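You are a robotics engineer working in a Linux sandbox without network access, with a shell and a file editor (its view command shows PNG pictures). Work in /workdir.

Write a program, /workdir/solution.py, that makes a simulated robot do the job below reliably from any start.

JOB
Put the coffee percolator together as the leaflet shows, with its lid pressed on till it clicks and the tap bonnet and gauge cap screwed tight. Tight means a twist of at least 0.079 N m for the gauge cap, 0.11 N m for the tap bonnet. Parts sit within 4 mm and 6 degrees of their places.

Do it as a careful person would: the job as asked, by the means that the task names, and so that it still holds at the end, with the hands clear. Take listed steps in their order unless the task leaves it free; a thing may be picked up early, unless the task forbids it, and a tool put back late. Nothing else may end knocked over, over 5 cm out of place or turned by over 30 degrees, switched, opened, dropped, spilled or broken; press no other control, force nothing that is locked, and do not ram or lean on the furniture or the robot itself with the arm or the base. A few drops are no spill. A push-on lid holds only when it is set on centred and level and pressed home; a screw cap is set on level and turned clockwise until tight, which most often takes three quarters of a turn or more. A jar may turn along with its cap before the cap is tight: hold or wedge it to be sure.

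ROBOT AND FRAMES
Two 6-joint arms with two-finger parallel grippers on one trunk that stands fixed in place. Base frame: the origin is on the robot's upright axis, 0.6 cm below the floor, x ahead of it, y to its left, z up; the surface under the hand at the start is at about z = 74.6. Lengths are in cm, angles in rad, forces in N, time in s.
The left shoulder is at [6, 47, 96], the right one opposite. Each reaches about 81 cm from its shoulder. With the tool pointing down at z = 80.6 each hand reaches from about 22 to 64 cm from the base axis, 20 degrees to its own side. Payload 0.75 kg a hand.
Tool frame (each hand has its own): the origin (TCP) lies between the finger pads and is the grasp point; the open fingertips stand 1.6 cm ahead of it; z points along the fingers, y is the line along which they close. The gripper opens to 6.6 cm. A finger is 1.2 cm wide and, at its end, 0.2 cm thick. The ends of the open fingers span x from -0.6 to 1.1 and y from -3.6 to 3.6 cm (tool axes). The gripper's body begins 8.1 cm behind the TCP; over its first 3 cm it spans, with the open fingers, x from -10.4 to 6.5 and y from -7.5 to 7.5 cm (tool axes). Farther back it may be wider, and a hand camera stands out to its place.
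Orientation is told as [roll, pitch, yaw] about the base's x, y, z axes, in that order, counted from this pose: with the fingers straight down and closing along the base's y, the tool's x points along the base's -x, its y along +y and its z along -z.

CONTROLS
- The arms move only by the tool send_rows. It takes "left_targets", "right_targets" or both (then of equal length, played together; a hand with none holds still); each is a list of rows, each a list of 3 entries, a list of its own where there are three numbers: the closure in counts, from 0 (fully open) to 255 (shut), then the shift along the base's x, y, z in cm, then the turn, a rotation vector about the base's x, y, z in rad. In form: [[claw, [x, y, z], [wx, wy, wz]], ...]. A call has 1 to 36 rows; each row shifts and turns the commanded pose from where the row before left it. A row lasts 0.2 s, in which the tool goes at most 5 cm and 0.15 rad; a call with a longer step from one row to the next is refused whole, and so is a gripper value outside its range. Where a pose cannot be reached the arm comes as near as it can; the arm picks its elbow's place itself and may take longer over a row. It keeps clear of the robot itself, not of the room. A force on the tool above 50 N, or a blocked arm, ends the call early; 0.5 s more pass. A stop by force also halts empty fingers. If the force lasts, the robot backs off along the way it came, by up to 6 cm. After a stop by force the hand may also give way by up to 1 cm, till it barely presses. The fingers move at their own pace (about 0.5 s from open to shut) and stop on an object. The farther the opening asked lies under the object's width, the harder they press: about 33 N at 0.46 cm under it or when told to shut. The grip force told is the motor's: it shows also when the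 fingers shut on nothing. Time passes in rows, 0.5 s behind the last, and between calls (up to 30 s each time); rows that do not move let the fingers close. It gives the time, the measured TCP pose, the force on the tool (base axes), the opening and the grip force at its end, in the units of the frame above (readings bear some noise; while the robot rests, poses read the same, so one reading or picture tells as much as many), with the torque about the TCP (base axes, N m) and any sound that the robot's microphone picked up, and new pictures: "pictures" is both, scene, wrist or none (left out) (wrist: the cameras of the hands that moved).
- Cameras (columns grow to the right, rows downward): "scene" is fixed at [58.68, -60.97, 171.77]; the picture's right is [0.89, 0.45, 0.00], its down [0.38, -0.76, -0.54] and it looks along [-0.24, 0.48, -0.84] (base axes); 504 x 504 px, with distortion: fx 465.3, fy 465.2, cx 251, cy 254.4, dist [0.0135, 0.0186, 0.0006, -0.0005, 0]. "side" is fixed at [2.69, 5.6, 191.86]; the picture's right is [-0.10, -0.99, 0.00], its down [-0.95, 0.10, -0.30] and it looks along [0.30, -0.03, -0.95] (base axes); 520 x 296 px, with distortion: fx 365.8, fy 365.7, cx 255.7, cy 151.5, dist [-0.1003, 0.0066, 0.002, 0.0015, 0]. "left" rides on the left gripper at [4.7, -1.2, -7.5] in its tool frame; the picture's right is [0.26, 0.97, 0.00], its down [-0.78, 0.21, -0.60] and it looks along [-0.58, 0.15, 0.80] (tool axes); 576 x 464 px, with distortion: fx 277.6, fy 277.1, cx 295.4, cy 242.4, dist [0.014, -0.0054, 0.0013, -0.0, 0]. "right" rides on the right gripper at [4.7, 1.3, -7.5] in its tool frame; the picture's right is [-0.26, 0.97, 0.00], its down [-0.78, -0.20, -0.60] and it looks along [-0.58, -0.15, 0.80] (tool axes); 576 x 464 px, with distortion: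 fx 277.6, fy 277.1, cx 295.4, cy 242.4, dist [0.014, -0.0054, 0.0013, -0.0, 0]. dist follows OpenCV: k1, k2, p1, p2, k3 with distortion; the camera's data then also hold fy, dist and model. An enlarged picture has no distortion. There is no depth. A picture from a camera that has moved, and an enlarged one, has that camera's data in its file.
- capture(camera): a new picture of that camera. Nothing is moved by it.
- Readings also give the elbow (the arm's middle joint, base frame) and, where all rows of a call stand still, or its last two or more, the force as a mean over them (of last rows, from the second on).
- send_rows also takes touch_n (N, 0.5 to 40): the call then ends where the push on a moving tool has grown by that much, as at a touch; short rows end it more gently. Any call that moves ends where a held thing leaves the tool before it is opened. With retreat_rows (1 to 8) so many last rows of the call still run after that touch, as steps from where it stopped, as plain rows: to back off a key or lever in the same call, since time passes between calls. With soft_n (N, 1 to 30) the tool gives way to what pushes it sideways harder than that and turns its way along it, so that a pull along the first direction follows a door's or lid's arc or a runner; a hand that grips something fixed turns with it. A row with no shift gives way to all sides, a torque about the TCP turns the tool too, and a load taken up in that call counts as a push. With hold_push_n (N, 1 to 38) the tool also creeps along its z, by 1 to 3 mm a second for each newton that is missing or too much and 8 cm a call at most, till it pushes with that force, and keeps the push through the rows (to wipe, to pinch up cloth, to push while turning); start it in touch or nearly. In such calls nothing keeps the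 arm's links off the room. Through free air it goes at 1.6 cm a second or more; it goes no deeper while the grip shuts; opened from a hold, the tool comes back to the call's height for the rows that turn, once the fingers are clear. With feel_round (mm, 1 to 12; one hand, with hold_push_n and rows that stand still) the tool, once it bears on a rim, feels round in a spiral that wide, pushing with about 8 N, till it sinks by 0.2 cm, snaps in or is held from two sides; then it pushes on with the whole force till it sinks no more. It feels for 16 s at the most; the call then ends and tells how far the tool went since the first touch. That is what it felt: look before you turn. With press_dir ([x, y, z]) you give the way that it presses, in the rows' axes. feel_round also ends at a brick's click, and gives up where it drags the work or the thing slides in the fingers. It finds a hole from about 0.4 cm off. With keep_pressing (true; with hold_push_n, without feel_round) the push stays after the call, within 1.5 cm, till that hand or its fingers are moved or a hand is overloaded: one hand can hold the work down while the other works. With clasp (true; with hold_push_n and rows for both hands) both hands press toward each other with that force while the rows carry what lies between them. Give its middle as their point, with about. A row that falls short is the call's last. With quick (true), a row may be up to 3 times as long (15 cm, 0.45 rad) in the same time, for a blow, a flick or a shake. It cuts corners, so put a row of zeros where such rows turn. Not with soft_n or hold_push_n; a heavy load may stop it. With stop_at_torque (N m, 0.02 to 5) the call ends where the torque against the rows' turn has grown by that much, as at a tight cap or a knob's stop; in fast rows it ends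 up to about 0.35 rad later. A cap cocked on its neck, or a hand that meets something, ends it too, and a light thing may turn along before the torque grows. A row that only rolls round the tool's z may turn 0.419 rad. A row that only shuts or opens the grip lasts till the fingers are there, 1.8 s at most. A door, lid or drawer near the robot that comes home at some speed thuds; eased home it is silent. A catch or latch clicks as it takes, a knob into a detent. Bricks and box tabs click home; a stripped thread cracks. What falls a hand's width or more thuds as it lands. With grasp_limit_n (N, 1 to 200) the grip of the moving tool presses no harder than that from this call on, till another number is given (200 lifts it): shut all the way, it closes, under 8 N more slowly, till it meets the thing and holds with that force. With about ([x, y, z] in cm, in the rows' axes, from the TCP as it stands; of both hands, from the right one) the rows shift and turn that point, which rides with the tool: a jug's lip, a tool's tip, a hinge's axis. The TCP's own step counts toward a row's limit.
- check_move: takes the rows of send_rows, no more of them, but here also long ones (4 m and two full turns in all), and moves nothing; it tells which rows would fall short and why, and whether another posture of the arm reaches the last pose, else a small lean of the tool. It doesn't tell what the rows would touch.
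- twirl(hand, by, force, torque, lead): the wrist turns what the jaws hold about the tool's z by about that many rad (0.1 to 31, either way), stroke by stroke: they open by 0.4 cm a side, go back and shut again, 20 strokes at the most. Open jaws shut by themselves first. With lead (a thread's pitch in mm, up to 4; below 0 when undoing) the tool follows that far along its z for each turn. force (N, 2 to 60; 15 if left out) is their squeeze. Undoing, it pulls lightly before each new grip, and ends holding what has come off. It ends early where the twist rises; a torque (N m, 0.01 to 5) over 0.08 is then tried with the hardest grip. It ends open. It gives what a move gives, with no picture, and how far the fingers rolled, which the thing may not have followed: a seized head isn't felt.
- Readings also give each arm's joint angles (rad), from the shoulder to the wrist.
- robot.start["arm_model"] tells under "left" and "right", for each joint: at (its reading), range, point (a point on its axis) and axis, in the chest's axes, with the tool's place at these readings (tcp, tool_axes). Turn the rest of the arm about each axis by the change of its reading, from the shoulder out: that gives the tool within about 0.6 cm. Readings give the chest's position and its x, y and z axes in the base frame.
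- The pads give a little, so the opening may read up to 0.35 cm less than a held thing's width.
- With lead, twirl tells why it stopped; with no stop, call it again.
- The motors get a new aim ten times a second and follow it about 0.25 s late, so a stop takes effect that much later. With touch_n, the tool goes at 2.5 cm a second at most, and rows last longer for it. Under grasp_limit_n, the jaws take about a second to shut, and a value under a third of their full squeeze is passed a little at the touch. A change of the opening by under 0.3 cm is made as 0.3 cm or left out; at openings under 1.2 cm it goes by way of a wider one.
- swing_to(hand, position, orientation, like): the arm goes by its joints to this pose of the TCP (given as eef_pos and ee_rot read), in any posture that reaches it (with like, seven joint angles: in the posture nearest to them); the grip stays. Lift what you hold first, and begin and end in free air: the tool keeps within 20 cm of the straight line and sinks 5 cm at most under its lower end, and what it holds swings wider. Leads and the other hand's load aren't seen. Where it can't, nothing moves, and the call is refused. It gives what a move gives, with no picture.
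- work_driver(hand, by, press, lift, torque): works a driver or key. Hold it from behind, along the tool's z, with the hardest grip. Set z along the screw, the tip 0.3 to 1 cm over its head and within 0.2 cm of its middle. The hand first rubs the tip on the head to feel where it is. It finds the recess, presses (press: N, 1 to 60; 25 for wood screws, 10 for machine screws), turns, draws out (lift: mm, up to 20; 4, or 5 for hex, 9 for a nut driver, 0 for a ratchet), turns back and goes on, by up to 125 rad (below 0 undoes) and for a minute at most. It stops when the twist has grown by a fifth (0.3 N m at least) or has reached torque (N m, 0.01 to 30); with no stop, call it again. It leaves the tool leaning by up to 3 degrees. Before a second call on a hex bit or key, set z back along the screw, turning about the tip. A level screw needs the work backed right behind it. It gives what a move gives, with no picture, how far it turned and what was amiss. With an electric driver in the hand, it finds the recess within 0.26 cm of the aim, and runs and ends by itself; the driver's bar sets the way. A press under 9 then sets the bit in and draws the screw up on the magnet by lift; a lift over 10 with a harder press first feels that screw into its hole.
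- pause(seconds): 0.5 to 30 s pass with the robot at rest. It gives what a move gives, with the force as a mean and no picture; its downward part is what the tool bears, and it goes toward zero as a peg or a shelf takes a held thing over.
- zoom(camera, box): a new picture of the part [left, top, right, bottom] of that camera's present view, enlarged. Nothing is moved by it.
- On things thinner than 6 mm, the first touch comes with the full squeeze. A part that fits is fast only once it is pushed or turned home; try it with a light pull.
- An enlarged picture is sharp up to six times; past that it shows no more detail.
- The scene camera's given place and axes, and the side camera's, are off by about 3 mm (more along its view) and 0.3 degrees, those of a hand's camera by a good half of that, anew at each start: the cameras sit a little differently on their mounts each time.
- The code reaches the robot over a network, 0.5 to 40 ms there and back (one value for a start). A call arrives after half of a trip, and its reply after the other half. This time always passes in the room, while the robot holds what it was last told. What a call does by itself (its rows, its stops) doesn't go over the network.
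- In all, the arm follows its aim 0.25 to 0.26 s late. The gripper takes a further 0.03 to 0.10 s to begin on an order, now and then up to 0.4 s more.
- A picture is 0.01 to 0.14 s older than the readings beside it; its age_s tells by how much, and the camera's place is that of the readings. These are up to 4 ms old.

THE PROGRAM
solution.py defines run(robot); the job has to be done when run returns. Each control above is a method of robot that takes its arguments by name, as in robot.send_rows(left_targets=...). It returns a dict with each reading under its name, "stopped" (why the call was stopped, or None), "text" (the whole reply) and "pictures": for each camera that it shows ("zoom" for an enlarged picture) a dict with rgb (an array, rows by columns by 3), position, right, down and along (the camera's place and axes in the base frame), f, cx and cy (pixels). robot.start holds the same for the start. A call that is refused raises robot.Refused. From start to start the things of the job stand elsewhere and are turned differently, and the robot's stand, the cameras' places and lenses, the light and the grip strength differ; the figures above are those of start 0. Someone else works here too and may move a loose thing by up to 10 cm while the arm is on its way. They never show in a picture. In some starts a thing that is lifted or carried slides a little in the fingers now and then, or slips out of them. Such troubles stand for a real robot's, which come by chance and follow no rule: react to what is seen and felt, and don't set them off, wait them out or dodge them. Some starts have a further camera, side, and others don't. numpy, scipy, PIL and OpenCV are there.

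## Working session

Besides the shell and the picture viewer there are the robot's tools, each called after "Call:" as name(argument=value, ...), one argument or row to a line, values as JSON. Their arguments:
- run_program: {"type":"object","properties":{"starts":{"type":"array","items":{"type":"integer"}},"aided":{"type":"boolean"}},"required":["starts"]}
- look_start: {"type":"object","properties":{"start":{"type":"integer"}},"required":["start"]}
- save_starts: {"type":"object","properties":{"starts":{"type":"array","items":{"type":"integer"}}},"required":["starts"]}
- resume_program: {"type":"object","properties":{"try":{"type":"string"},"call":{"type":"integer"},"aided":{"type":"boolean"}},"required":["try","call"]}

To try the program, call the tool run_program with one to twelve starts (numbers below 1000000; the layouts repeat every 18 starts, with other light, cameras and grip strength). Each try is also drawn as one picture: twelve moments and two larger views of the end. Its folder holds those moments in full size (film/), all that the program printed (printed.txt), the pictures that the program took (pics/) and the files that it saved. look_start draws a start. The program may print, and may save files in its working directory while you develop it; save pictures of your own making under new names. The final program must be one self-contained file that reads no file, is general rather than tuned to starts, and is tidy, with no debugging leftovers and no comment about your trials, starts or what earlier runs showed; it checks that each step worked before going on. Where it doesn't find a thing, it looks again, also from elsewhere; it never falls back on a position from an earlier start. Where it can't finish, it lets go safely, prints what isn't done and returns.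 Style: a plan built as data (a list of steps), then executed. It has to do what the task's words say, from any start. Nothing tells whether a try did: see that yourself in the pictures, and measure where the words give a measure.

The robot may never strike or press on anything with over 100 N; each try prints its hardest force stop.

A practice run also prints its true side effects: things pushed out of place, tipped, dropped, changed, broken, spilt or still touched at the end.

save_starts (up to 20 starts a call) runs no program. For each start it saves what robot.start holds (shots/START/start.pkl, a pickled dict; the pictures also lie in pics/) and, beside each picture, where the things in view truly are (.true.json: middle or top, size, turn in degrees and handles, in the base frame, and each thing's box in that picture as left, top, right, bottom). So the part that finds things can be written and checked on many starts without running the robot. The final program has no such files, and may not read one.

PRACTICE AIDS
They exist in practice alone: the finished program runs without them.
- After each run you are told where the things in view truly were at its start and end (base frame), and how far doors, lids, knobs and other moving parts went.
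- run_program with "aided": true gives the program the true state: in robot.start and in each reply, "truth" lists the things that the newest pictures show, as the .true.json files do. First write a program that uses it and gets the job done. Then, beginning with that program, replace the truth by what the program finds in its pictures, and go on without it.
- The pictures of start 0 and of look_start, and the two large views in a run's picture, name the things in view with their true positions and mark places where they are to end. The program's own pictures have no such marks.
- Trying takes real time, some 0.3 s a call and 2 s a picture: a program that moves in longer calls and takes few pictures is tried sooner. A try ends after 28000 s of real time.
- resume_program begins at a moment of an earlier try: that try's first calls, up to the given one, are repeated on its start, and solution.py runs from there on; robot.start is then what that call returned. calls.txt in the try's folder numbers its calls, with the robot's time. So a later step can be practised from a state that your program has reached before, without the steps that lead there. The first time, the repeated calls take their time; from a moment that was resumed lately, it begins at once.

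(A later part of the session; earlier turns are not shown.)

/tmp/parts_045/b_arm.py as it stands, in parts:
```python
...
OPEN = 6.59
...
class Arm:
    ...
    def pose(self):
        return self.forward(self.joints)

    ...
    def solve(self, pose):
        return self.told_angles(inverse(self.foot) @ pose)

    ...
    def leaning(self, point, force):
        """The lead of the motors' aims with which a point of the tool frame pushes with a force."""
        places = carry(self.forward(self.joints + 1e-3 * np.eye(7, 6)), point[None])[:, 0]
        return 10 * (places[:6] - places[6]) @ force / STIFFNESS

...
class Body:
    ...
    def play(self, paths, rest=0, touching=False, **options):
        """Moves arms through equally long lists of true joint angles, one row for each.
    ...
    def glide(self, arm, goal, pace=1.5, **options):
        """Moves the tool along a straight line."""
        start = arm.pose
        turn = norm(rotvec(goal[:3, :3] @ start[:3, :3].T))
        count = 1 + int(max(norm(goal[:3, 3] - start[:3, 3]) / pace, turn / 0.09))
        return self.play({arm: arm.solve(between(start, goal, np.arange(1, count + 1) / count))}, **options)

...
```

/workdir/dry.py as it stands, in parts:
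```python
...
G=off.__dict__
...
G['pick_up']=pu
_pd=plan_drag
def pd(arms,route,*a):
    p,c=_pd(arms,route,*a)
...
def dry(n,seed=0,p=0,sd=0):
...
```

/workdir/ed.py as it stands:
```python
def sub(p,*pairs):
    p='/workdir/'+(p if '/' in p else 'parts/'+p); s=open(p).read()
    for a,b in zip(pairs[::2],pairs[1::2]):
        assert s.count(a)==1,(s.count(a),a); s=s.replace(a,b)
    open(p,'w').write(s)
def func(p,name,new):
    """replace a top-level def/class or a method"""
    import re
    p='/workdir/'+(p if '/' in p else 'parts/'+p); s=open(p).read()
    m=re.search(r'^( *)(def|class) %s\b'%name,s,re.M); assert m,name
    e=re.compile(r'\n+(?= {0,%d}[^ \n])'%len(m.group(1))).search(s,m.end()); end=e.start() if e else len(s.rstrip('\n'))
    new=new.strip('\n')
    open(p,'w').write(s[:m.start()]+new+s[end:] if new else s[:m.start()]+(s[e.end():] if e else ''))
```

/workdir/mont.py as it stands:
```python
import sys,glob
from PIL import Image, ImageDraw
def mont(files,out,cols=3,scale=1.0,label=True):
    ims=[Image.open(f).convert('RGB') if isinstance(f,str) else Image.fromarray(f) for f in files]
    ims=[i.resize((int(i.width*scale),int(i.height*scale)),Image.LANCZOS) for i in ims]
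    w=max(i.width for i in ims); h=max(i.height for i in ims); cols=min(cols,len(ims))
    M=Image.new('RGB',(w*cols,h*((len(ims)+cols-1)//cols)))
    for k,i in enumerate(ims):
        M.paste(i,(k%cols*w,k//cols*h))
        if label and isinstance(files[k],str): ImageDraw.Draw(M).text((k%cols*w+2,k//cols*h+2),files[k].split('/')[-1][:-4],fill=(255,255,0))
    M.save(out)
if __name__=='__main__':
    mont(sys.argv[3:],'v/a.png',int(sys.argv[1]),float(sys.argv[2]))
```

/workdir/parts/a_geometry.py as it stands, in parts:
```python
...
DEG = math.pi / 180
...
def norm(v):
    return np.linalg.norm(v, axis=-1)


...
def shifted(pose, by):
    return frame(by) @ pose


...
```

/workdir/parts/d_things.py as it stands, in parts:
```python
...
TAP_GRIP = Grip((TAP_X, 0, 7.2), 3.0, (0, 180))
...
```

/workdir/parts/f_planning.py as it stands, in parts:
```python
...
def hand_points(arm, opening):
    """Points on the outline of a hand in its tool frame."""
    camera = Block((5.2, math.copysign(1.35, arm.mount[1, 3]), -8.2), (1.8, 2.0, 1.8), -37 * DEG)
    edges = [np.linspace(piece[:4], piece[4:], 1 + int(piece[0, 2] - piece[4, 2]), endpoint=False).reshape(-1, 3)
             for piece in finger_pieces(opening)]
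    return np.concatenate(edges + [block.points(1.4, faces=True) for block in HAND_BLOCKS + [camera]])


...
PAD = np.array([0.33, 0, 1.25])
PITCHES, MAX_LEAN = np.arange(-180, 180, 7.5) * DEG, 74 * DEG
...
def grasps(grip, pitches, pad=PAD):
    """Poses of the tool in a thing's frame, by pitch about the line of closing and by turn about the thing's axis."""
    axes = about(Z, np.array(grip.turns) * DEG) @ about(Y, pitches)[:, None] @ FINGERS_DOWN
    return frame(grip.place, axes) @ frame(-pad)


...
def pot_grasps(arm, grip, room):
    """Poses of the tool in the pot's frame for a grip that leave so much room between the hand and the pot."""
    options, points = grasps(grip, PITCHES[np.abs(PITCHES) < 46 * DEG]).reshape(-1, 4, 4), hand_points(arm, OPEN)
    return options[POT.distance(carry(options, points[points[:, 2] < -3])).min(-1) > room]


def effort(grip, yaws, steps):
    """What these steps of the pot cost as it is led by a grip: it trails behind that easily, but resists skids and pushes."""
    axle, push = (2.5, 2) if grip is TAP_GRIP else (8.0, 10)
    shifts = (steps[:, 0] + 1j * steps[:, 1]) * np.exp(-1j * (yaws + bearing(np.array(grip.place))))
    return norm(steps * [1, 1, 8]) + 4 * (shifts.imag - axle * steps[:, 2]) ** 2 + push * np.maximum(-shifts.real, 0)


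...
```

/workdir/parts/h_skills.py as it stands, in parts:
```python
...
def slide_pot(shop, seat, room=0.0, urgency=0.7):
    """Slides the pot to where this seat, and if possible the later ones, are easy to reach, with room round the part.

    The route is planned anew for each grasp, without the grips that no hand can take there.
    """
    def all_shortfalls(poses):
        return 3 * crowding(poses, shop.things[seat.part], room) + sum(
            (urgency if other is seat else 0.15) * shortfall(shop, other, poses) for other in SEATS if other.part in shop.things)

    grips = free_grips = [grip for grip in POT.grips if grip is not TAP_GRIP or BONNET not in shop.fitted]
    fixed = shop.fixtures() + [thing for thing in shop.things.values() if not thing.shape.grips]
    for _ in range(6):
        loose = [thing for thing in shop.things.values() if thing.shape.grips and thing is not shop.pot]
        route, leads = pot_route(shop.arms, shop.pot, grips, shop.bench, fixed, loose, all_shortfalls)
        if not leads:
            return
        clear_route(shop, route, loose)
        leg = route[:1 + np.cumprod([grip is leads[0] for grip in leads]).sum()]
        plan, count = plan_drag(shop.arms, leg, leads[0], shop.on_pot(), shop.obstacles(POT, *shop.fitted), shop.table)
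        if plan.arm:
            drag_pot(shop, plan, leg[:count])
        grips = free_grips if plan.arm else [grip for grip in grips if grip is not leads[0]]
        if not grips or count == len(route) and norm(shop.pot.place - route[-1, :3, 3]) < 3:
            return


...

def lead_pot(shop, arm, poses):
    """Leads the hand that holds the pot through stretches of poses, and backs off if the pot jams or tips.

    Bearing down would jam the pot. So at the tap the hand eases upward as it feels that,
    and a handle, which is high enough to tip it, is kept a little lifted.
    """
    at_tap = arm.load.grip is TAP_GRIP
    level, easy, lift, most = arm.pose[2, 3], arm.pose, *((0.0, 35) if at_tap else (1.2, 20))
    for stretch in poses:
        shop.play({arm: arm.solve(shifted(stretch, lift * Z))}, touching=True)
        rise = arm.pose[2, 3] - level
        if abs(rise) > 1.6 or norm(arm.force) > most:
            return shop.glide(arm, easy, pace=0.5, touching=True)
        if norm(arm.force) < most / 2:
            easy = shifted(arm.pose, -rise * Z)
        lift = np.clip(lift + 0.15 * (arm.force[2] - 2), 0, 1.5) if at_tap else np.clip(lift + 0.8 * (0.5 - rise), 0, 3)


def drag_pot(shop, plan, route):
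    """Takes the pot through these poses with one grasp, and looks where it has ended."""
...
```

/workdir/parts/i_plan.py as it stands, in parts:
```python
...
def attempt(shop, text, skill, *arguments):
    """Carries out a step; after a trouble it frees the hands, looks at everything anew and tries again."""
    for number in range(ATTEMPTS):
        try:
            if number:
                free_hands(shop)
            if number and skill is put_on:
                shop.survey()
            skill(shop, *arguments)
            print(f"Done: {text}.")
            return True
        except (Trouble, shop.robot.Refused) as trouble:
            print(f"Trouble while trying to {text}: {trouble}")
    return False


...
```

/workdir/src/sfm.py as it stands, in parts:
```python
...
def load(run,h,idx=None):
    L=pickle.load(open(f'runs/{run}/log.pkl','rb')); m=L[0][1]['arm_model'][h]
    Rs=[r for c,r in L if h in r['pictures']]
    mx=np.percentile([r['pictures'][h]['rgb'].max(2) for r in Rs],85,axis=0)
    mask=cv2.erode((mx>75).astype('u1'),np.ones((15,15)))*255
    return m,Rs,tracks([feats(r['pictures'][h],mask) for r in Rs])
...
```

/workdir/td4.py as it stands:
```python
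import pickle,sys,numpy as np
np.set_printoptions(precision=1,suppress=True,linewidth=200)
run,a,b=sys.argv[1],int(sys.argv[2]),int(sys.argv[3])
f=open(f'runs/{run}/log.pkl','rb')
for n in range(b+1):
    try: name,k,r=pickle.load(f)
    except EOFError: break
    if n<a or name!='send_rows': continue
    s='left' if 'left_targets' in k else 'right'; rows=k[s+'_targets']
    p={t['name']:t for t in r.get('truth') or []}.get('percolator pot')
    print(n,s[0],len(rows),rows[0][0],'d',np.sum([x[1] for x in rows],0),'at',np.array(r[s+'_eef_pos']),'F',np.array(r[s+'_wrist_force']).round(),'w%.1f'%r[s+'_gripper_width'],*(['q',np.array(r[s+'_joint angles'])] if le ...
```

Call:
run_program(
  starts=[204,231,220,218,228,184],
  aided=true,
)

```text
start 204: the program ran to its end; ended at 2011 s after 997 calls; force stops 1, the hardest at 51 N; side effects: none; picture: runs/046_start204/film.png
truly, at the start (base frame, cm): percolator pot middle [56.0, -11.4, 84.0], turned -84.0 degrees; pump stem middle [40.0, 7.7, 80.7], turned -63.0 degrees; stem spring middle [37.6, 15.5, 75.1], turned 114.0 degrees; coffee basket middle [51.6, 10.6, 76.2], turned -82.0 degrees; water spreader middle [47.7, 26.6, 74.7], turned -39.0 degrees; gauge tube middle [57.4, -54.2, 79.7], turned -68.0 degrees; tap seal middle [38.7, -21.8, 75.1], turned 93.0 degrees; percolator lid middle [52.2, -33.9, 76.3], turned 93.0 degrees; gauge cap middle [43.8, -51.6, 75.1], turned -32.0 degrees; tap bonnet middle [39.7, -29.0, 75.8], turned 97.0 degrees
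truly, at the end (base frame, cm): percolator pot middle [41.2, -4.9, 84.0], turned 3.0 degrees; pump stem middle [40.9, 0.2, 86.7], turned -95.0 degrees; stem spring middle [40.9, 0.1, 85.6], turned 2.0 degrees; coffee basket middle [40.9, 0.2, 88.9], turned -101.0 degrees; water spreader middle [40.9, 0.1, 91.9], turned -127.0 degrees; gauge tube middle [57.4, -54.2, 79.7], turned -68.0 degrees; tap seal middle [38.7, -21.8, 75.1], turned 93.0 degrees; percolator lid middle [52.2, -40.2, 76.3], turned 92.0 degrees; gauge cap middle [43.8, -51.6, 75.1], turned -32.0 degrees; tap bonnet middle [39.7, -29.0, 75.8], turned 97.0 degrees; leaflet middle [69.7, 27.5, 87.2], turned -87.0 degrees
truly, parts that move: stand mixer head turns from 0 (shut) to 50 (open) degrees: -0 at the start, -0 to -0 on the way, -0 at the end

start 231: the program ran to its end; ended at 734 s after 374 calls; force stops 0; side effects: none; picture: runs/046_start231/film.png
truly, at the start (base frame, cm): percolator pot middle [56.2, 8.7, 84.5], turned -92.0 degrees; pump stem middle [34.1, 7.8, 81.3], turned 175.0 degrees; stem spring middle [32.3, 19.4, 75.6], turned 14.0 degrees; coffee basket middle [47.2, 28.7, 76.8], turned -85.0 degrees; water spreader middle [41.9, 44.5, 75.2], turned 26.0 degrees; gauge tube middle [49.4, -31.4, 80.2], turned -102.0 degrees; tap seal middle [33.0, -18.3, 75.6], turned -134.0 degrees; percolator lid middle [44.5, -17.3, 76.8], turned 95.0 degrees; gauge cap middle [42.7, -34.5, 75.6], turned 144.0 degrees; tap bonnet middle [49.7, -40.3, 76.3], turned 171.0 degrees; tube holder middle [49.4, -31.4, 76.0], turned -102.0 degrees; leaflet middle [64.1, 47.2, 87.8], turned -85.0 degrees
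truly, at the end (base frame, cm): percolator pot middle [41.8, -0.6, 84.5], turned -41.0 degrees; pump stem middle [45.1, 3.2, 87.3], turned 161.0 degrees; coffee basket middle [45.2, 3.1, 89.5], turned 50.0 degrees; water spreader middle [45.2, 3.2, 92.4], turned -170.0 degrees; gauge tube middle [49.4, -31.4, 80.2], turned -102.0 degrees; tap seal middle [33.0, -18.3, 75.6], turned -134.0 degrees; percolator lid middle [44.5, -17.3, 76.8], turned 95.0 degrees; gauge cap middle [42.7, -34.5, 75.6], turned 144.0 degrees; tap bonnet middle [49.7, -40.3, 76.3], turned 171.0 degrees; leaflet middle [64.1, 47.2, 87.8], turned -85.0 degrees; brass cross middle [78.1, 0.4, 77.6], turned 95.0 degrees

start 220: the program ran to its end; ended at 484 s after 260 calls; force stops 0; side effects: none; picture: runs/046_start220/film.png
truly, at the start (base frame, cm): percolator pot middle [58.2, 6.0, 84.2], turned 92.0 degrees; pump stem middle [34.4, 24.1, 81.0], turned 119.0 degrees; stem spring middle [40.3, 16.1, 75.3], turned 173.0 degrees; coffee basket middle [47.0, 27.5, 76.5], turned 178.0 degrees; water spreader middle [41.3, 47.8, 74.9], turned 99.0 degrees; gauge tube middle [51.0, -30.4, 79.9], turned -83.0 degrees; tap seal middle [39.6, 3.8, 75.3], turned -34.0 degrees; percolator lid middle [43.1, -17.4, 76.5], turned 98.0 degrees; gauge cap middle [50.7, -41.3, 75.3], turned 14.0 degrees; tap bonnet middle [39.8, -3.9, 76.0], turned 171.0 degrees; tube holder middle [51.0, -30.4, 75.7], turned -83.0 degrees
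truly, at the end (base frame, cm): percolator pot middle [50.0, 2.7, 84.2], turned 11.0 degrees; pump stem middle [49.1, 7.7, 87.0], turned 1.0 degrees; coffee basket middle [49.1, 7.7, 89.2], turned -162.0 degrees; water spreader middle [49.1, 7.6, 92.1], turned -144.0 degrees; gauge tube middle [51.0, -30.4, 79.9], turned -83.0 degrees; tap seal middle [39.6, 3.8, 75.3], turned -34.0 degrees; percolator lid middle [43.1, -17.4, 76.5], turned 98.0 degrees; gauge cap middle [50.7, -41.3, 75.3], turned 14.0 degrees; tap bonnet middle [39.8, -3.9, 76.0], turned 171.0 degrees; leaflet middle [66.1, 42.5, 87.5], turned -85.0 degrees; brass cross middle [79.8, -4.4, 77.3], turned 95.0 degrees; tray cover middle [88.5, 30.8, 77.7], turned 95.0 degrees; communion tray middle [90.4, 7.3, 75.9], turned 95.0 degrees

start 218: the program ran to its end; ended at 607 s after 294 calls; force stops 0; side effects: none; picture: runs/046_start218/film.png
truly, at the start (base frame, cm): percolator pot middle [49.1, -5.3, 84.1], turned 86.0 degrees; pump stem middle [28.7, 19.0, 80.9], turned 144.0 degrees; stem spring middle [31.3, 7.2, 75.2], turned -128.0 degrees; coffee basket middle [39.9, 13.3, 76.4], turned -93.0 degrees; water spreader middle [35.7, 36.8, 74.8], turned 31.0 degrees; gauge tube middle [41.5, -43.8, 79.8], turned -93.0 degrees; tap seal middle [26.1, 7.0, 75.2], turned 140.0 degrees; percolator lid middle [33.9, -29.5, 76.4], turned 91.0 degrees; gauge cap middle [34.0, -45.6, 75.2], turned -57.0 degrees; tap bonnet middle [33.8, -52.4, 75.9], turned 180.0 degrees; leaflet middle [57.7, 32.9, 87.4], turned -91.0 degrees; tube holder middle [41.5, -43.8, 75.6], turned -93.0 degrees; leaflet middle [56.1, -41.0, 87.4], turned 89.0 degrees; brass cross middle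 [67.1, -15.0, 77.2], turned 89.0 degrees
truly, at the end (base frame, cm): percolator pot middle [34.7, -11.0, 84.1], turned 24.0 degrees; pump stem middle [32.7, -6.3, 86.9], turned 25.0 degrees; coffee basket middle [32.7, -6.4, 89.1], turned -153.0 degrees; water spreader middle [32.7, -6.4, 92.0], turned -149.0 degrees; gauge tube middle [41.5, -43.8, 79.8], turned -93.0 degrees; tap seal middle [26.1, 7.0, 75.2], turned 140.0 degrees; percolator lid middle [33.9, -29.5, 76.4], turned 91.0 degrees; gauge cap middle [34.0, -45.6, 75.2], turned -57.0 degrees; tap bonnet middle [33.8, -52.4, 75.9], turned 180.0 degrees; tube holder middle [41.5, -43.8, 75.6], turned -93.0 degrees; leaflet middle [57.7, 32.9, 87.4], turned -91.0 degrees; leaflet middle [56.1, -41.0, 87.4], turned 89.0 degrees; brass cross middle [67.1, -15.0, 77.2], turned 89.0 degrees

start 228: the program ran to its end; ended at 645 s after 325 calls; force stops 0; side effects: none; picture: runs/046_start228/film.png
truly, at the start (base frame, cm): percolator pot middle [55.6, 9.7, 84.2], turned -87.0 degrees; pump stem middle [36.6, 11.3, 81.0], turned -88.0 degrees; stem spring middle [38.2, 36.2, 75.3], turned -86.0 degrees; coffee basket middle [47.3, 30.1, 76.5], turned -83.0 degrees; water spreader middle [39.7, 53.5, 74.9], turned -6.0 degrees; gauge tube middle [56.2, -27.9, 79.9], turned -104.0 degrees; tap seal middle [39.1, -14.9, 75.3], turned -144.0 degrees; percolator lid middle [51.2, -14.0, 76.5], turned 97.0 degrees; gauge cap middle [49.5, -26.9, 75.3], turned 75.0 degrees; tap bonnet middle [39.5, -20.8, 76.0], turned 106.0 degrees
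truly, at the end (base frame, cm): percolator pot middle [44.7, 1.3, 84.2], turned -35.0 degrees; pump stem middle [47.7, 5.4, 87.0], turned -123.0 degrees; coffee basket middle [47.7, 5.4, 89.2], turned 130.0 degrees; water spreader middle [47.7, 5.5, 92.1], turned 153.0 degrees; gauge tube middle [56.2, -27.9, 79.9], turned -104.0 degrees; tap seal middle [39.1, -14.9, 75.3], turned -144.0 degrees; percolator lid middle [51.2, -14.0, 76.5], turned 97.0 degrees; gauge cap middle [49.5, -26.9, 75.3], turned 75.0 degrees; tap bonnet middle [39.5, -20.8, 76.0], turned 106.0 degrees; leaflet middle [64.3, 46.8, 87.5], turned -82.0 degrees

start 184: the program ran to its end; ended at 574 s after 271 calls; force stops 0; side effects: none; picture: runs/046_start184/film.png
truly, at the start (base frame, cm): percolator pot middle [58.2, 6.0, 84.2], turned 92.0 degrees; pump stem middle [34.4, 24.1, 81.0], turned 119.0 degrees; stem spring middle [40.3, 16.1, 75.3], turned 173.0 degrees; coffee basket middle [47.0, 27.5, 76.5], turned 178.0 degrees; water spreader middle [41.3, 47.8, 74.9], turned 99.0 degrees; gauge tube middle [51.0, -30.4, 79.9], turned -83.0 degrees; tap seal middle [39.6, 3.8, 75.3], turned -34.0 degrees; percolator lid middle [43.1, -17.4, 76.5], turned 98.0 degrees; gauge cap middle [50.7, -41.3, 75.3], turned 14.0 degrees; tap bonnet middle [39.8, -3.9, 76.0], turned 171.0 degrees; leaflet middle [66.1, 42.5, 87.5], turned -85.0 degrees
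truly, at the end (base frame, cm): percolator pot middle [54.7, 3.5, 84.2], turned 55.0 degrees; pump stem middle [50.5, 6.4, 87.0], turned -173.0 degrees; coffee basket middle [50.5, 6.4, 89.1], turned -101.0 degrees; water spreader middle [50.5, 6.3, 92.1], turned -142.0 degrees; gauge tube middle [51.0, -30.4, 79.9], turned -83.0 degrees; tap seal middle [39.6, 3.8, 75.3], turned -34.0 degrees; percolator lid middle [43.1, -17.4, 76.5], turned 98.0 degrees; gauge cap middle [50.7, -41.3, 75.3], turned 14.0 degrees; tap bonnet middle [39.8, -3.9, 76.0], turned 171.0 degrees; leaflet middle [66.1, 42.5, 87.5], turned -85.0 degrees; brass cross middle [79.8, -4.4, 77.3], turned 95.0 degrees; tray cover middle [88.5, 30.8, 77.7], turned 95.0 degrees; communion tray middle [90.4, 7.3, 75.9], turned 95.0 degrees; communion cup middle [83.3, 44.1, 76.1], turned 95.0 degrees
```

```bash
cd /workdir; python3 td6.py 046; grep -H Trouble runs/046_*/out.txt | sed 's/Trouble while trying to//' | cut -c10-170; grep "== #\|state trouble" runs/046_start204/out.txt
```

```text
184 H#27 d3 hand-10 pot-11 sw1 F10 t3 | H#44 d9 hand-30 pot-24 sw6 F11 t1
204 T#32 d13 hand-42 pot-39 sw8 F14 t0 | T#65 d29 hand135 pot119 sw19 F23 t2 | T#82 d6 hand13 pot16 sw3 F17 t0 | H#101 d9 hand-16 pot-17 sw1 F13 t3 | T#122 d8 hand15 pot24 sw9 F24 t3 | T#140 d2 hand-4 pot4 sw8 F18 t1 | T#212 d2 hand-14 pot-4 sw10 F18 t0 | T#247 d2 hand-15 pot-3 sw12 F16 t1 | T#281 d2 hand-5 pot5 sw10 F20 t1 | T#298 d2 hand-14 pot-4 sw10 F18 t1 | T#315 d2 hand-5 pot5 sw10 F21 t2 | T#349 d2 hand-15 pot-4 sw11 F19 t0 | T#368 d2 hand-6 pot5 sw11 F19 t0 | T#384 d2 hand-14 pot-4 sw10 F18 t0 | T#408 d2 hand-5 pot5 sw10 F18 t1 | T#427 d2 hand-15 pot-4 sw11 F19 t0 | T#444 d2 hand-4 pot3 sw7 F18 t1 | T#515 d1 hand-5 pot4 sw9 F18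 t0 | T#532 d2 hand-14 pot-4 sw10 F17 t1 | T#549 d2 hand-5 pot5 sw10 F19 t1 | T#565 d2 hand-14 pot-3 sw11 F19 t1 | T#584 d1 hand-5 pot4 sw9 F18 t1 | T#601 d2 hand-14 pot-4 sw10 F17 t1 | T#621 d3 hand-4 pot6 sw10 F17 t0 | T#640 d1 hand-13 pot-5 sw8 F21 t1 | T#660 d1 hand-13 pot-4 sw9 F22 t1 | T#677 d2 hand-3 pot4 sw7 F16 t1 | T#700 d2 hand-15 pot-3 sw12 F19 t0 | T#719 d2 hand-6 pot5 sw11 F20 t1 | T#735 d1 hand-4 pot2 sw6 F16 t0 | T#752 d1 hand-16 pot-3 sw13 F20 t0 | T#770 d2 hand-4 pot5 sw9 F23 t2 | T#789 d2 hand-14 pot-3 sw11 F17 t0 | H#834 d10 hand-32 pot-33 sw1 F16 t3 | T#852 d3 hand12 pot10 sw2 F7 t3 | T#892 d7 hand-5 pot19 sw24 F21 t1
218 H#33 d19 hand-62 pot-61 sw1 F11 t3
220 H#28 d3 hand-10 pot-10 sw1 F9 t3 | H#49 d15 hand-72 pot-69 sw3 F9 t5
228 T#28 d1 hand2 pot1 sw1 F6 t0 | T#47 d12 hand31 pot31 sw2 F10 t1 | T#64 d7 hand20 pot20 sw0 F6 t0
231 T#28 d2 hand3 pot1 sw2 F12 t0 | T#42 d1 hand2 pot1 sw1 F9 t0 | T#55 d1 hand2 pot1 sw1 F9 t1 | T#72 d1 hand3 pot2 sw1 F6 t0 | T#88 d2 hand7 pot6 sw1 F6 t0 | T#105 d0 hand2 pot1 sw1 F5 t0 | T#176 d17 hand40 pot38 sw3 F16 t0
start184/out.txt: stand the pump stem in the well: stopped in row 4 (right hand): the held thing left the tool; the commanded pose is now the measured one
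start204/out.txt: slide the spring onto the stem: stopped in row 4 (right hand): the arm was blocked; the commanded pose is now the measured one
start204/out.txt: slide the spring onto the stem: stopped in row 4 (right hand): the arm was blocked; the commanded pose is now the measured one
start204/out.txt: slide the spring onto the stem: stopped in row 1 (right hand): the arm was blocked (hand on something outside); the commanded pose is now the m
start204/out.txt: slide the basket onto the stem: stopped in row 4 (right hand): the force on the tool passed its limit at 51 N (the readings are from after the 
start218/out.txt: slide the basket onto the stem: stopped in row 4 (left hand): the held thing left the tool; the commanded pose is now the measured one
start228/out.txt: slide the spring onto the stem: stopped in row 15 (left hand): the held thing left the tool; the commanded pose is now the measured one
start231/out.txt: slide the basket onto the stem: the coffee basket is no longer where it was seen
== #0 step 0 find the pot and its parts  cpu 0 mem 98 04:54
== #16 step 1 stand the pump stem in the well  cpu 57 mem 340 04:58
== #190 step 2 slide the spring onto the stem  cpu 102 mem 340 05:04
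  #211 state trouble
  #246 state trouble
  #315 state trouble
== #498 step 3 slide the basket onto the stem  cpu 305 mem 340 05:17
  #851 state trouble
== #950 step 4 lay the spreader on the basket  cpu 468 mem 340 05:32
== #997 end
```

```bash
cd /workdir; python3 td4.py 046_start204 275 282; python3 td4.py 046_start204 292 299; echo; python3 td4.py 046_start204 846 852; echo; python3 td4.py 046_start204 44 66; echo;  python3 td4.py 046_start184 35 45
```

```text
275 r 4 255 d [0.4 0.1 0.3] at [ 49.1 -26.2  82.4] F [-4. -2.  0.] w3.0 [ 46.3 -14.2  84. ] 14.0 0
276 r 4 255 d [-0.   1.5 -0. ] at [ 49.4 -26.2  82.3] F [-10. -10.   6.] w3.0 [ 46.4 -14.3  84. ] 14.0 0
277 r 4 255 d [-0.   1.5  0.7] at [ 50.  -25.9  82.5] F [ -5. -12.   1.] w3.0 [ 46.7 -14.1  84.1] 16.0 1
278 r 4 255 d [ 0.7  1.7 -0.2] at [ 51.6 -25.5  82.4] F [  0. -13.  -0.] w3.0 [ 47.5 -14.   84. ] 20.0 0
279 r 4 255 d [ 0.3  1.7 -0.4] at [ 52.6 -25.1  82.3] F [ -5. -18.   7.] w3.0 [ 47.9 -13.9  84. ] 22.0 0
280 r 4 255 d [-2.8  1.   1.5] at [ 51.  -25.   82.9] F [  9. -16.   1.] w3.0 [ 47.1 -13.6  84.3] 19.0 1
281 r 5 100 d [ 3.5 -6.1 -0.2] at [ 50.9 -24.6  83.4] F [-2.  0.  0.] w4.0 [ 47.2 -13.8  84. ] 19.0 0
282 r 8 100 d [0.4 0.2 4.8] at [ 51.  -24.5  87.1] F [-1.  1. -1.] w4.0 [ 47.2 -13.8  84. ] 19.0 0
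292 r 4 255 d [0. 0. 0.] at [ 51.2 -26.4  82. ] F [ 1. -2.  4.] w3.0 [ 47.1 -13.8  84. ] 19.0 0
293 r 4 255 d [0.5 0.2 0.2] at [ 51.3 -26.3  82. ] F [-5. -5.  2.] w3.0 [ 47.1 -13.8  84. ] 19.0 0
294 r 4 255 d [0.  1.5 0. ] at [ 51.6 -26.3  82. ] F [-10.  -9.   4.] w3.0 [ 47.2 -13.9  84. ] 20.0 0
295 r 4 255 d [0.  1.5 0.3] at [ 52.1 -26.2  82. ] F [ -9. -13.   6.] w3.0 [ 47.5 -13.9  84. ] 21.0 0
296 r 4 255 d [-1.3  1.1  1.3] at [ 51.9 -26.   82.2] F [  7. -10.  -2.] w3.0 [ 47.4 -13.8  84.1] 21.0 1
297 r 4 255 d [-3.6  0.6 -0.7] at [ 49.2 -26.7  82. ] F [  6. -16.   0.] w3.0 [ 46.2 -14.1  84. ] 15.0 0
298 r 5 100 d [ 2.7 -5.4 -0.2] at [ 49.  -26.5  82.2] F [0. 1. 0.] w4.0 [ 45.9 -14.3  84. ] 13.0 0
299 r 8 100 d [-0.   0.2  4.6] at [ 48.9 -26.4  86.2] F [ 0.  0. -2.] w4.0 [ 45.9 -14.3  84. ] 13.0 0

846 r 3 54 d [ 0.1 -0.   0. ] at [ 34.7 -20.   82.3] F [-1. -1. -0.] w5.2 [39.9 -8.6 84. ] -24.0 0
847 r 3 54 d [0.1 0.  0. ] at [ 34.8 -20.   82.3] F [-0. -1.  1.] w5.2 [39.9 -8.6 84. ] -24.0 0
849 r 4 255 d [0. 0. 0.] at [ 34.9 -20.   82.3] F [ 1. -2.  4.] w3.0 [39.9 -8.6 84. ] -24.0 0
850 r 4 255 d [-0.  -0.1 -0. ] at [ 34.8 -20.   82.3] F [ 2.  2. -1.] w3.0 [39.9 -8.6 84. ] -24.0 0
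851 r 4 255 d [ 4.7  0.3 -0.3] at [ 37.  -21.2  81.7] F [-2. -2.  6.] w3.0 [40.1 -9.4 84.1] -14.0 3
852 r 4 92 d [0. 0. 0.] at [ 37.  -21.2  81.7] F [-0. -1.  0.] w4.2 [40.  -8.9 84. ] -14.0 0

45 r 4 255 d [0. 0. 0.] at [39.8 -0.8 82.3] F [ 3.  7. -1.] w3.0 [50.1 -7.5 84. ] -123.0 0
46 r 4 255 d [0.  0.1 0. ] at [39.8 -0.8 82.3] F [-1.  1. -0.] w3.0 [50.1 -7.5 84. ] -123.0 0
47 r 4 255 d [-2.   1.8 -0.9] at [39.8 -0.3 82.3] F [-1. -9. -0.] w3.0 [50.  -7.3 84. ] -124.0 0
48 r 4 255 d [-2.   0.4  0.9] at [39.4 -0.6 82.3] F [9. 2. 0.] w3.0 [49.7 -7.2 84. ] -122.0 0
49 r 4 255 d [-2.5 -1.7 -0.1] at [36.8 -2.2 82.3] F [10.  3. -0.] w3.0 [48.1 -7.2 84. ] -114.0 0
50 r 4 255 d [-2.5 -3.  -0.2] at [34.  -4.7 82.3] F [10.  2. -0.] w3.0 [46.  -7.6 84. ] -103.0 0
51 r 4 255 d [-2.  -3.1 -0.2] at [31.4 -7.6 82.4] F [ 9.  2. -0.] w3.0 [43.9 -8.3 84. ] -93.0 0
52 r 4 255 d [-0.6 -3.3 -0.1] at [ 29.8 -10.2  82.4] F [ 8.  3. -0.] w3.0 [42.2 -9.  84. ] -85.0 0
53 r 4 255 d [ 0.2 -3.  -0.1] at [ 29.4 -13.   82.5] F [ 4.  3. -1.] w3.0 [ 41.6 -10.2  84. ] -78.0 0
54 r 4 255 d [ 1.1 -2.9 -0.1] at [ 29.4 -15.4  82.5] F [-2.  2. -0.] w3.0 [ 41.3 -11.3  84. ] -71.0 0
55 r 4 255 d [ 1.6 -2.6 -0. ] at [ 30.6 -18.   82.5] F [-7. -0. -1.] w3.0 [ 41.8 -12.3  84. ] -64.0 0
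56 r 4 255 d [ 2.1 -2.4 -0. ] at [ 32.3 -20.   82.5] F [-10.  -1.   1.] w3.0 [ 42.6 -13.1  84. ] -57.0 0
57 r 4 255 d [ 2.6 -1.8 -0.6] at [ 33.8 -21.5  82.4] F [-20.  -4.  10.] w3.0 [ 43.2 -13.5  84. ] -50.0 0
58 r 4 255 d [ 2.7 -1.5  1.3] at [ 37.6 -24.7  83. ] F [-11. -10.   0.] w3.0 [ 45.4 -15.   84.3] -38.0 2
59 r 4 255 d [ 2.9 -1.  -0.2] at [ 40.9 -26.6  82.7] F [-12. -14.   2.] w3.0 [ 47.1 -15.9  84.2] -30.0 1
60 r 4 255 d [ 3.  -0.5 -0. ] at [ 44.6 -27.8  82.8] F [-10. -16.   1.] w3.0 [ 49.1 -16.3  84.2] -21.0 1
61 r 4 255 d [ 3.1  0.1 -0.2] at [ 48.4 -28.5  82.7] F [ -7. -16.   1.] w3.0 [ 51.  -16.5  84.2] -12.0 1
62 r 4 255 d [ 3.   1.  -0.1] at [ 52.3 -28.6  82.8] F [ -3. -16.   1.] w3.0 [ 53.  -16.4  84.2] -3.0 1
63 r 4 255 d [ 0.8  2.2 -0.1] at [ 54.  -28.1  82.7] F [ -2. -19.   1.] w3.0 [ 53.8 -15.9  84.1] 1.0 1
64 r 4 255 d [-2.7  0.9  0.7] at [ 51.7 -27.3  82.6] F [  3. -17.   2.] w3.0 [ 52.7 -15.2  84.1] -4.0 1
65 r 5 100 d [ 2.9 -6.2 -0.2] at [ 51.2 -25.9  83. ] F [ 1.  3. -1.] w4.0 [ 52.2 -15.3  84. ] -7.0 0
66 r 8 100 d [-0.2  1.   5. ] at [ 51.4 -25.9  87.2] F [-0.  0. -1.] w4.0 [ 52.2 -15.3  84. ] -6.0 0

35 r 3 0 d [0.  0.2 1.8] at [50.9 -3.7 92. ] F [ 0.  0. -2.] w6.6 [58.9  6.3 84.2] 79.0 0
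37 r 6 0 d [ 0.3  1.6 -2.9] at [51.1 -2.1 90.7] F [-3. -3.  0.] w6.6 [58.9  6.3 84.2] 79.0 0
39 r 4 255 d [0. 0. 0.] at [51.1 -2.1 90.7] F [-2. -4.  1.] w5.0 [58.9  6.3 84.2] 79.0 0
40 r 4 255 d [ 0.5 -0.7  2.7] at [51.  -2.2 90.7] F [ 2.  4. -7.] w5.0 [58.8  6.1 84.2] 79.0 0
41 r 4 255 d [-4.   0.9  0.1] at [48.2 -2.4 91. ] F [ 6.  4. -8.] w5.0 [57.6  4.5 84.2] 69.0 0
42 r 4 255 d [-2.7  0.9  0.7] at [45.1 -1.3 91.4] F [ 4.  4. -8.] w5.0 [55.5  3.9 84.3] 59.0 1
43 r 4 255 d [-1.7  1.1  0.7] at [43.4  0.3 94. ] F [ 2.  2. -1.] w0.0 [54.7  3.5 84.2] 55.0 0
44 r 4 209 d [0. 0. 0.] at [43.5  0.3 94. ] F [1. 1. 0.] w1.2 [54.7  3.5 84.2] 55.0 0
45 r 5 209 d [-2.9 -3.3  4.6] at [40.9 -2.8 98.2] F [ 2.  3. -0.] w1.2 [54.7  3.5 84.2] 55.0 0
```

```bash
cd /workdir && ls runs/046_start184/fit_0[23]*; grep "hold" runs/046_start184/out.txt runs/046_start220/out.txt| grep "pot" | cut -c1-150; grep "#849 hold" runs/046_start204/out.txt; python3 mont.py 1 1 runs/046_start184/fit_038_pot.jpg
```

```text
runs/046_start184/fit_020_pot.jpg
runs/046_start184/fit_023_pot.jpg
runs/046_start184/fit_030_pot.jpg
runs/046_start184/fit_033_pot.jpg
runs/046_start184/fit_036_pot.jpg
runs/046_start184/fit_038_pot.jpg
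runs/046_start184/out.txt:    #18 fit take_hold percolator pot share 0.35 n 541 d [0.   0.   0.04] turn [0.   0.   0.43]
runs/046_start184/out.txt:    #20 fit take_hold percolator pot share 0.35 n 1184 d [-0.02  0.01  0.05] turn [0.   0.   0.37]
runs/046_start184/out.txt:    #23 fit take_hold percolator pot share 0.36 n 1797 d [0.01 0.08 0.  ] turn [ 0.    0.   -0.03]
runs/046_start184/out.txt:  #24 hold left percolator pot pitch 38 opening 4.99 q [-0.37  0.61  1.29 -0.69  1.06 -1.69]
runs/046_start184/out.txt:    #33 fit take_hold percolator pot share 0.34 n 843 d [ 0.12  0.31 -0.01] turn [ 0.    0.   -0.27]
runs/046_start184/out.txt:    #33 fit take_hold percolator pot share 0.34 n 843 d [ 0.  0. -0.] turn [0. 0. 0.]
runs/046_start184/out.txt:    #36 fit take_hold percolator pot share 0.33 n 1613 d [-0.01  0.13  0.05] turn [0.  0.  0.3]
runs/046_start184/out.txt:    #38 fit take_hold percolator pot share 0.33 n 2357 d [-0.01  0.12  0.05] turn [0.   0.   0.29]
runs/046_start184/out.txt:    #38 fit take_hold percolator pot share 0.32 n 743 d [ 0.03  0.02 -0.03] turn [0. 0. 0.]
runs/046_start184/out.txt:  #39 hold right percolator pot pitch 45 opening 4.99 q [ 0.62  0.75  1.06  0.71  0.85 -1.13]
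runs/046_start220/out.txt:    #18 fit take_hold percolator pot share 0.32 n 545 d [-0.06  0.01  0.03] turn [0.   0.   0.04]
runs/046_start220/out.txt:    #18 fit take_hold percolator pot share 0.32 n 542 d [0.   0.01 0.02] turn [0. 0. 0.]
runs/046_start220/out.txt:    #21 fit take_hold percolator pot share 0.35 n 1155 d [ 0.01 -0.1  -0.  ] turn [0.   0.   0.47]
runs/046_start220/out.txt:    #24 fit take_hold percolator pot share 0.35 n 1773 d [ 0.02 -0.1   0.  ] turn [0.  0.  0.5]
runs/046_start220/out.txt:    #24 fit take_hold percolator pot share 0.33 n 616 d [-0.    0.01 -0.02] turn [0. 0. 0.]
runs/046_start220/out.txt:  #25 hold left percolator pot pitch 38 opening 4.98 q [-0.38  0.61  1.29 -0.69  1.06 -1.69]
runs/046_start220/out.txt:    #34 fit take_hold percolator pot share 0.42 n 859 d [0.13 0.08 0.01] turn [0.   0.   0.25]
runs/046_start220/out.txt:    #37 fit take_hold percolator pot share 0.42 n 1637 d [0.11 0.05 0.02] turn [0.   0.   0.27]
runs/046_start220/out.txt:    #39 fit take_hold percolator pot share 0.41 n 2314 d [0.1  0.03 0.02] turn [0.   0.   0.36]
runs/046_start220/out.txt:  #40 hold right percolator pot pitch 45 opening 4.98 q [ 0.61  0.77  1.04  0.72  0.86 -1.14]
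  #849 hold right percolator pot pitch 15 opening 2.97 q [ 0.69  0.28  2.08  0.22  0.55 -0.63]
```

View /workdir/v/a.png

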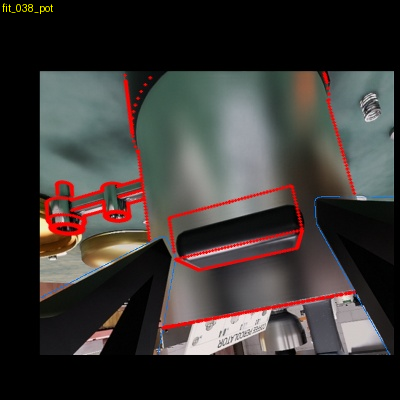

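```bash
cd /workdir && python3 - <<'E'
from ed import *
sub('parts/f_planning.py','''    options, points = grasps(grip, PITCHES[np.abs(PITCHES) < 46 * DEG]).reshape(-1, 4, 4), hand_points(arm, OPEN)
    return''','''    options = grasps(grip, PITCHES[np.abs(PITCHES) < 46 * DEG], PAD - (0.3 if grip is TAP_GRIP else 0.7) * Z).reshape(-1, 4, 4)
    points = hand_points(arm, OPEN)
    return''','''for a grip that leave''','''for a deep grip that leave''','(2.5, 2) if grip is TAP_GRIP else (8.0, 10)','(3.5, 5) if grip is TAP_GRIP else (8.0, 10)')
func('parts/h_skills.py','lead_pot','''
def lead_pot(shop, arm, poses):
    """Leads the hand that holds the pot through stretches of poses, and backs off if the pot jams or tips.

    The soft arm leans into the drag that it feels. It also bears some of the pot's weight, since bearing down would
    jam that; most at a handle, which is high enough to tip it otherwise.
    """
    wanted, most = (2.0, 30) if arm.load.grip is TAP_GRIP else (7.0, 20)
    level, easy, lift, drag = arm.pose[2, 3], arm.pose, wanted, np.zeros(3)
    for stretch in poses:
        shop.play({arm: arm.solve(stretch) + arm.leaning(PAD, lift * Z - 0.75 * drag)}, touching=True)
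        rise, drag = arm.pose[2, 3] - level, arm.force * [1, 1, 0]
        if abs(rise) > 1.6 or norm(drag) > most:
            return shop.glide(arm, easy, pace=0.5, touching=True)
        if norm(drag) < most / 2:
            easy = shifted(arm.pose, -rise * Z)
        lift = np.clip(lift + min(0.6 * (wanted + arm.force[2]), 4 * (0.4 - rise)), -2, 12)
''')
sub('parts/h_skills.py','''        if plan.arm:
            drag_pot(shop, plan, leg[:count])
        grips = free_grips if plan.arm else [grip for grip in grips if grip is not leads[0]]
''','''        if count >= min(len(leg), 1 + len(grips)):
            drag_pot(shop, plan, leg[:count])
            grips = free_grips
        else:
            grips = [grip for grip in grips if grip is not leads[0]]
''','without the grips that no hand can take there','without the grips by which no hand gets far from there')
E
./mk.py neg LAST=4; ./d
```

```text
Still running in the background as job /tmp/bash_jobs.1000/0d3bbc4bb7f5 (pid 4664).
```

```bash
sleep 30; cat /tmp/bash_jobs.1000/0d3bbc4bb7f5/std*; cd /workdir; test -f /tmp/bash_jobs.1000/0d3bbc4bb7f5/rc || cat v/d0.txt v/d1.txt | tr -s ' ' | cut -c1-200
```

```text
9 0 ok cpu 53 pot [41. 0.] -149 tap in 3 drops 0 picks 10 Tr10/10@0
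10 0 ok cpu 132 pot [50. -9.] -147 tap in 6 drops 0 picks 12 Tr5/5@0 Hl7/7@0 Hl7/7@0 Hl7/7@0 Hl7/7@0 Hl4/7@0 Tr6/6@1 Hl6/6@2 Hl6/6@2 Hl6/6@2 Hl6/6@2 Hl6/6@2 Hl6/6@2 Hl9/11@3 Hl11/11@3 Hl11/11@3 Hl9/11
11 0 ok cpu 62 pot [42. -0.] -174 tap in -4 drops 0 picks 10 bonnR8 Tl3/3@0 Hl7/7@0 Hl7/7@0 Hl7/7@0 Hl7/7@0 Hl4/7@0 Tr10/10@1
12 0 ok cpu 76 pot [44. 4.] -127 tap in -1 drops 0 picks 11 Tl2/11@0 Hl9/9@0 Tl2/11@0 Hl9/9@0 Tl2/11@0 Hl9/9@0 Tl12/14@1 Tr3/3@1
13 0 ok cpu 140 pot [ 52. -11.] -178 tap in 3 drops 0 picks 13 bonnR7 Tr7/7@0 Hl8/8@0 Hl8/8@0 Hl8/8@0 Hl8/8@0 Hl8/8@0 Hl6/10@1 Hl6/10@1 Hl10/10@1 Hl6/10@1 Hl10/10@1 Hl6/10@1 Hl10/10@2 Hl6/10@2 Hl10/10
14 0 ok cpu 64 pot [42. 1.] -137 tap in 6 drops 0 picks 11 Tr13/13@0
 HIT surroundings right engage/line_up/glance_at_seat/sight_seat/look_round/go/go -0.69
15 0 ok cpu 64 pot [42. 1.] -132 tap in -1 drops 0 picks 10 bonnR8 Tl3/14@0 noH noH Tl11/14@1 Tr4/4@4
16 0 ok cpu 146 pot [46. -5.] -150 tap in 7 drops 0 picks 11 Hl7/7@0 Hl7/7@0 Hl7/7@0 Hl7/7@0 Hl4/7@0 Hl7/7@0 Hl5/7@1 Hl7/7@1 Hl4/7@1 Hl7/7@1 Hl4/7@1 Hl7/7@1 Hl8/8@2 Hl4/8@2 Hl8/8@2 Hl4/8@2 Hl4/8@2 Hl8
17 0 ok cpu 69 pot [41. 2.] -169 tap in -2 drops 0 picks 11 sealL8 Tr10/10@4
```

```bash
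cd /workdir; kill -- -$(cat /tmp/bash_jobs.1000/0d3bbc4bb7f5/pid) 2>/dev/null; python3 - <<'E'
from ed import *
sub('./dry.py',"_pd=plan_drag\n","""_lp=lead_pot
def lp(*a):
    k=G['STIFFNESS']; G['STIFFNESS']=k*100
    try: _lp(*a)
    finally: G['STIFFNESS']=k
G['lead_pot']=lp
_pd=plan_drag
""")
E
(./d > v/dd.txt 2>&1 &) ; sleep 575; cat v/dd.txt
```

```text
(no output)
```

```bash
cd /workdir; while pgrep -f dry.py >/dev/null; do sleep 5; done; cat v/dd.txt
```

```text
0 0 ok cpu 49 pot [40. 0.] -116 tap in 6 drops 0 picks 10 bonnR12 Hl5/11@0 Hl7/7@0
1 0 ok cpu 55 pot [42. 1.] -162 tap in -2 drops 0 picks 11 Tl14/18@0
2 0 ok cpu 163 pot [32. -6.] -74 tap in 17 drops 0 picks 12 Hr9/9@0 Tr2/2@6
3 0 ok cpu 47 pot [42. 1.] -166 tap in -2 drops 0 picks 10 bonnR14 Tl13/18@0
4 0 ok cpu 199 pot [46. -0.] -151 tap in -3 drops 0 picks 11 Hl2/3@0 Hr10/12@0 Hl3/3@0 Tr5/10@4 Tr2/7@4 Tr2/8@5 Hl10/10@5 Tr5/5@6 Hl5/5@8 Hl3/14@8 Hr12/12@8
5 0 ok cpu 41 pot [41. -1.] -126 tap in 4 drops 0 picks 10 Hl9/9@0 Tr5/5@4
6 0 ok cpu 46 pot [43. -1.] 177 tap in -7 drops 0 picks 10 Tr5/5@0 noH Tr9/9@0 Hl5/5@1
7 0 ok cpu 89 pot [40. -2.] 177 tap in 2 drops 0 picks 11 Tr9/9@1 Hl5/5@3
8 0 ok cpu 47 pot [40. 1.] -106 tap in 6 drops 0 picks 11 noH Tl16/21@0 Tr10/10@0 Hl3/3@0
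9 0 ok cpu 54 pot [41. 0.] -149 tap in 3 drops 0 picks 10 Tr10/10@0
10 0 ok cpu 72 pot [45. -1.] -125 tap in 6 drops 0 picks 11 sealR7 Tr5/5@0 Hl8/8@0
11 0 ok cpu 51 pot [43. 0.] -172 tap in -3 drops 0 picks 10 bonnR7 Tl3/3@0 Hl7/7@0 Tr9/9@4
12 0 ok cpu 60 pot [43. 2.] -129 tap in -3 drops 0 picks 11 Tl2/11@0 Hl9/9@0 Tr5/5@4
13 0 ok cpu 53 pot [42. -2.] -137 tap in -4 drops 0 picks 10 bonnR7 Tr7/7@0 Hl8/8@0 Hl4/4@1
14 0 ok cpu 65 pot [42. 1.] -137 tap in 5 drops 0 picks 11 Tr13/13@0
 HIT surroundings right engage/line_up/glance_at_seat/sight_seat/look_round/go/go -0.69
15 0 ok cpu 62 pot [41. 1.] -134 tap in -3 drops 0 picks 10 bonnR8 Tl3/14@0 noH noH Tl11/14@1 Tr4/4@1 Tr4/4@4
16 0 ok cpu 63 pot [43. 1.] -112 tap in 12 drops 0 picks 11 spriL7 Hl7/7@0 Tr2/2@6
17 0 ok cpu 68 pot [41. 2.] -169 tap in -3 drops 0 picks 11 sealL8 Tr10/10@4
```

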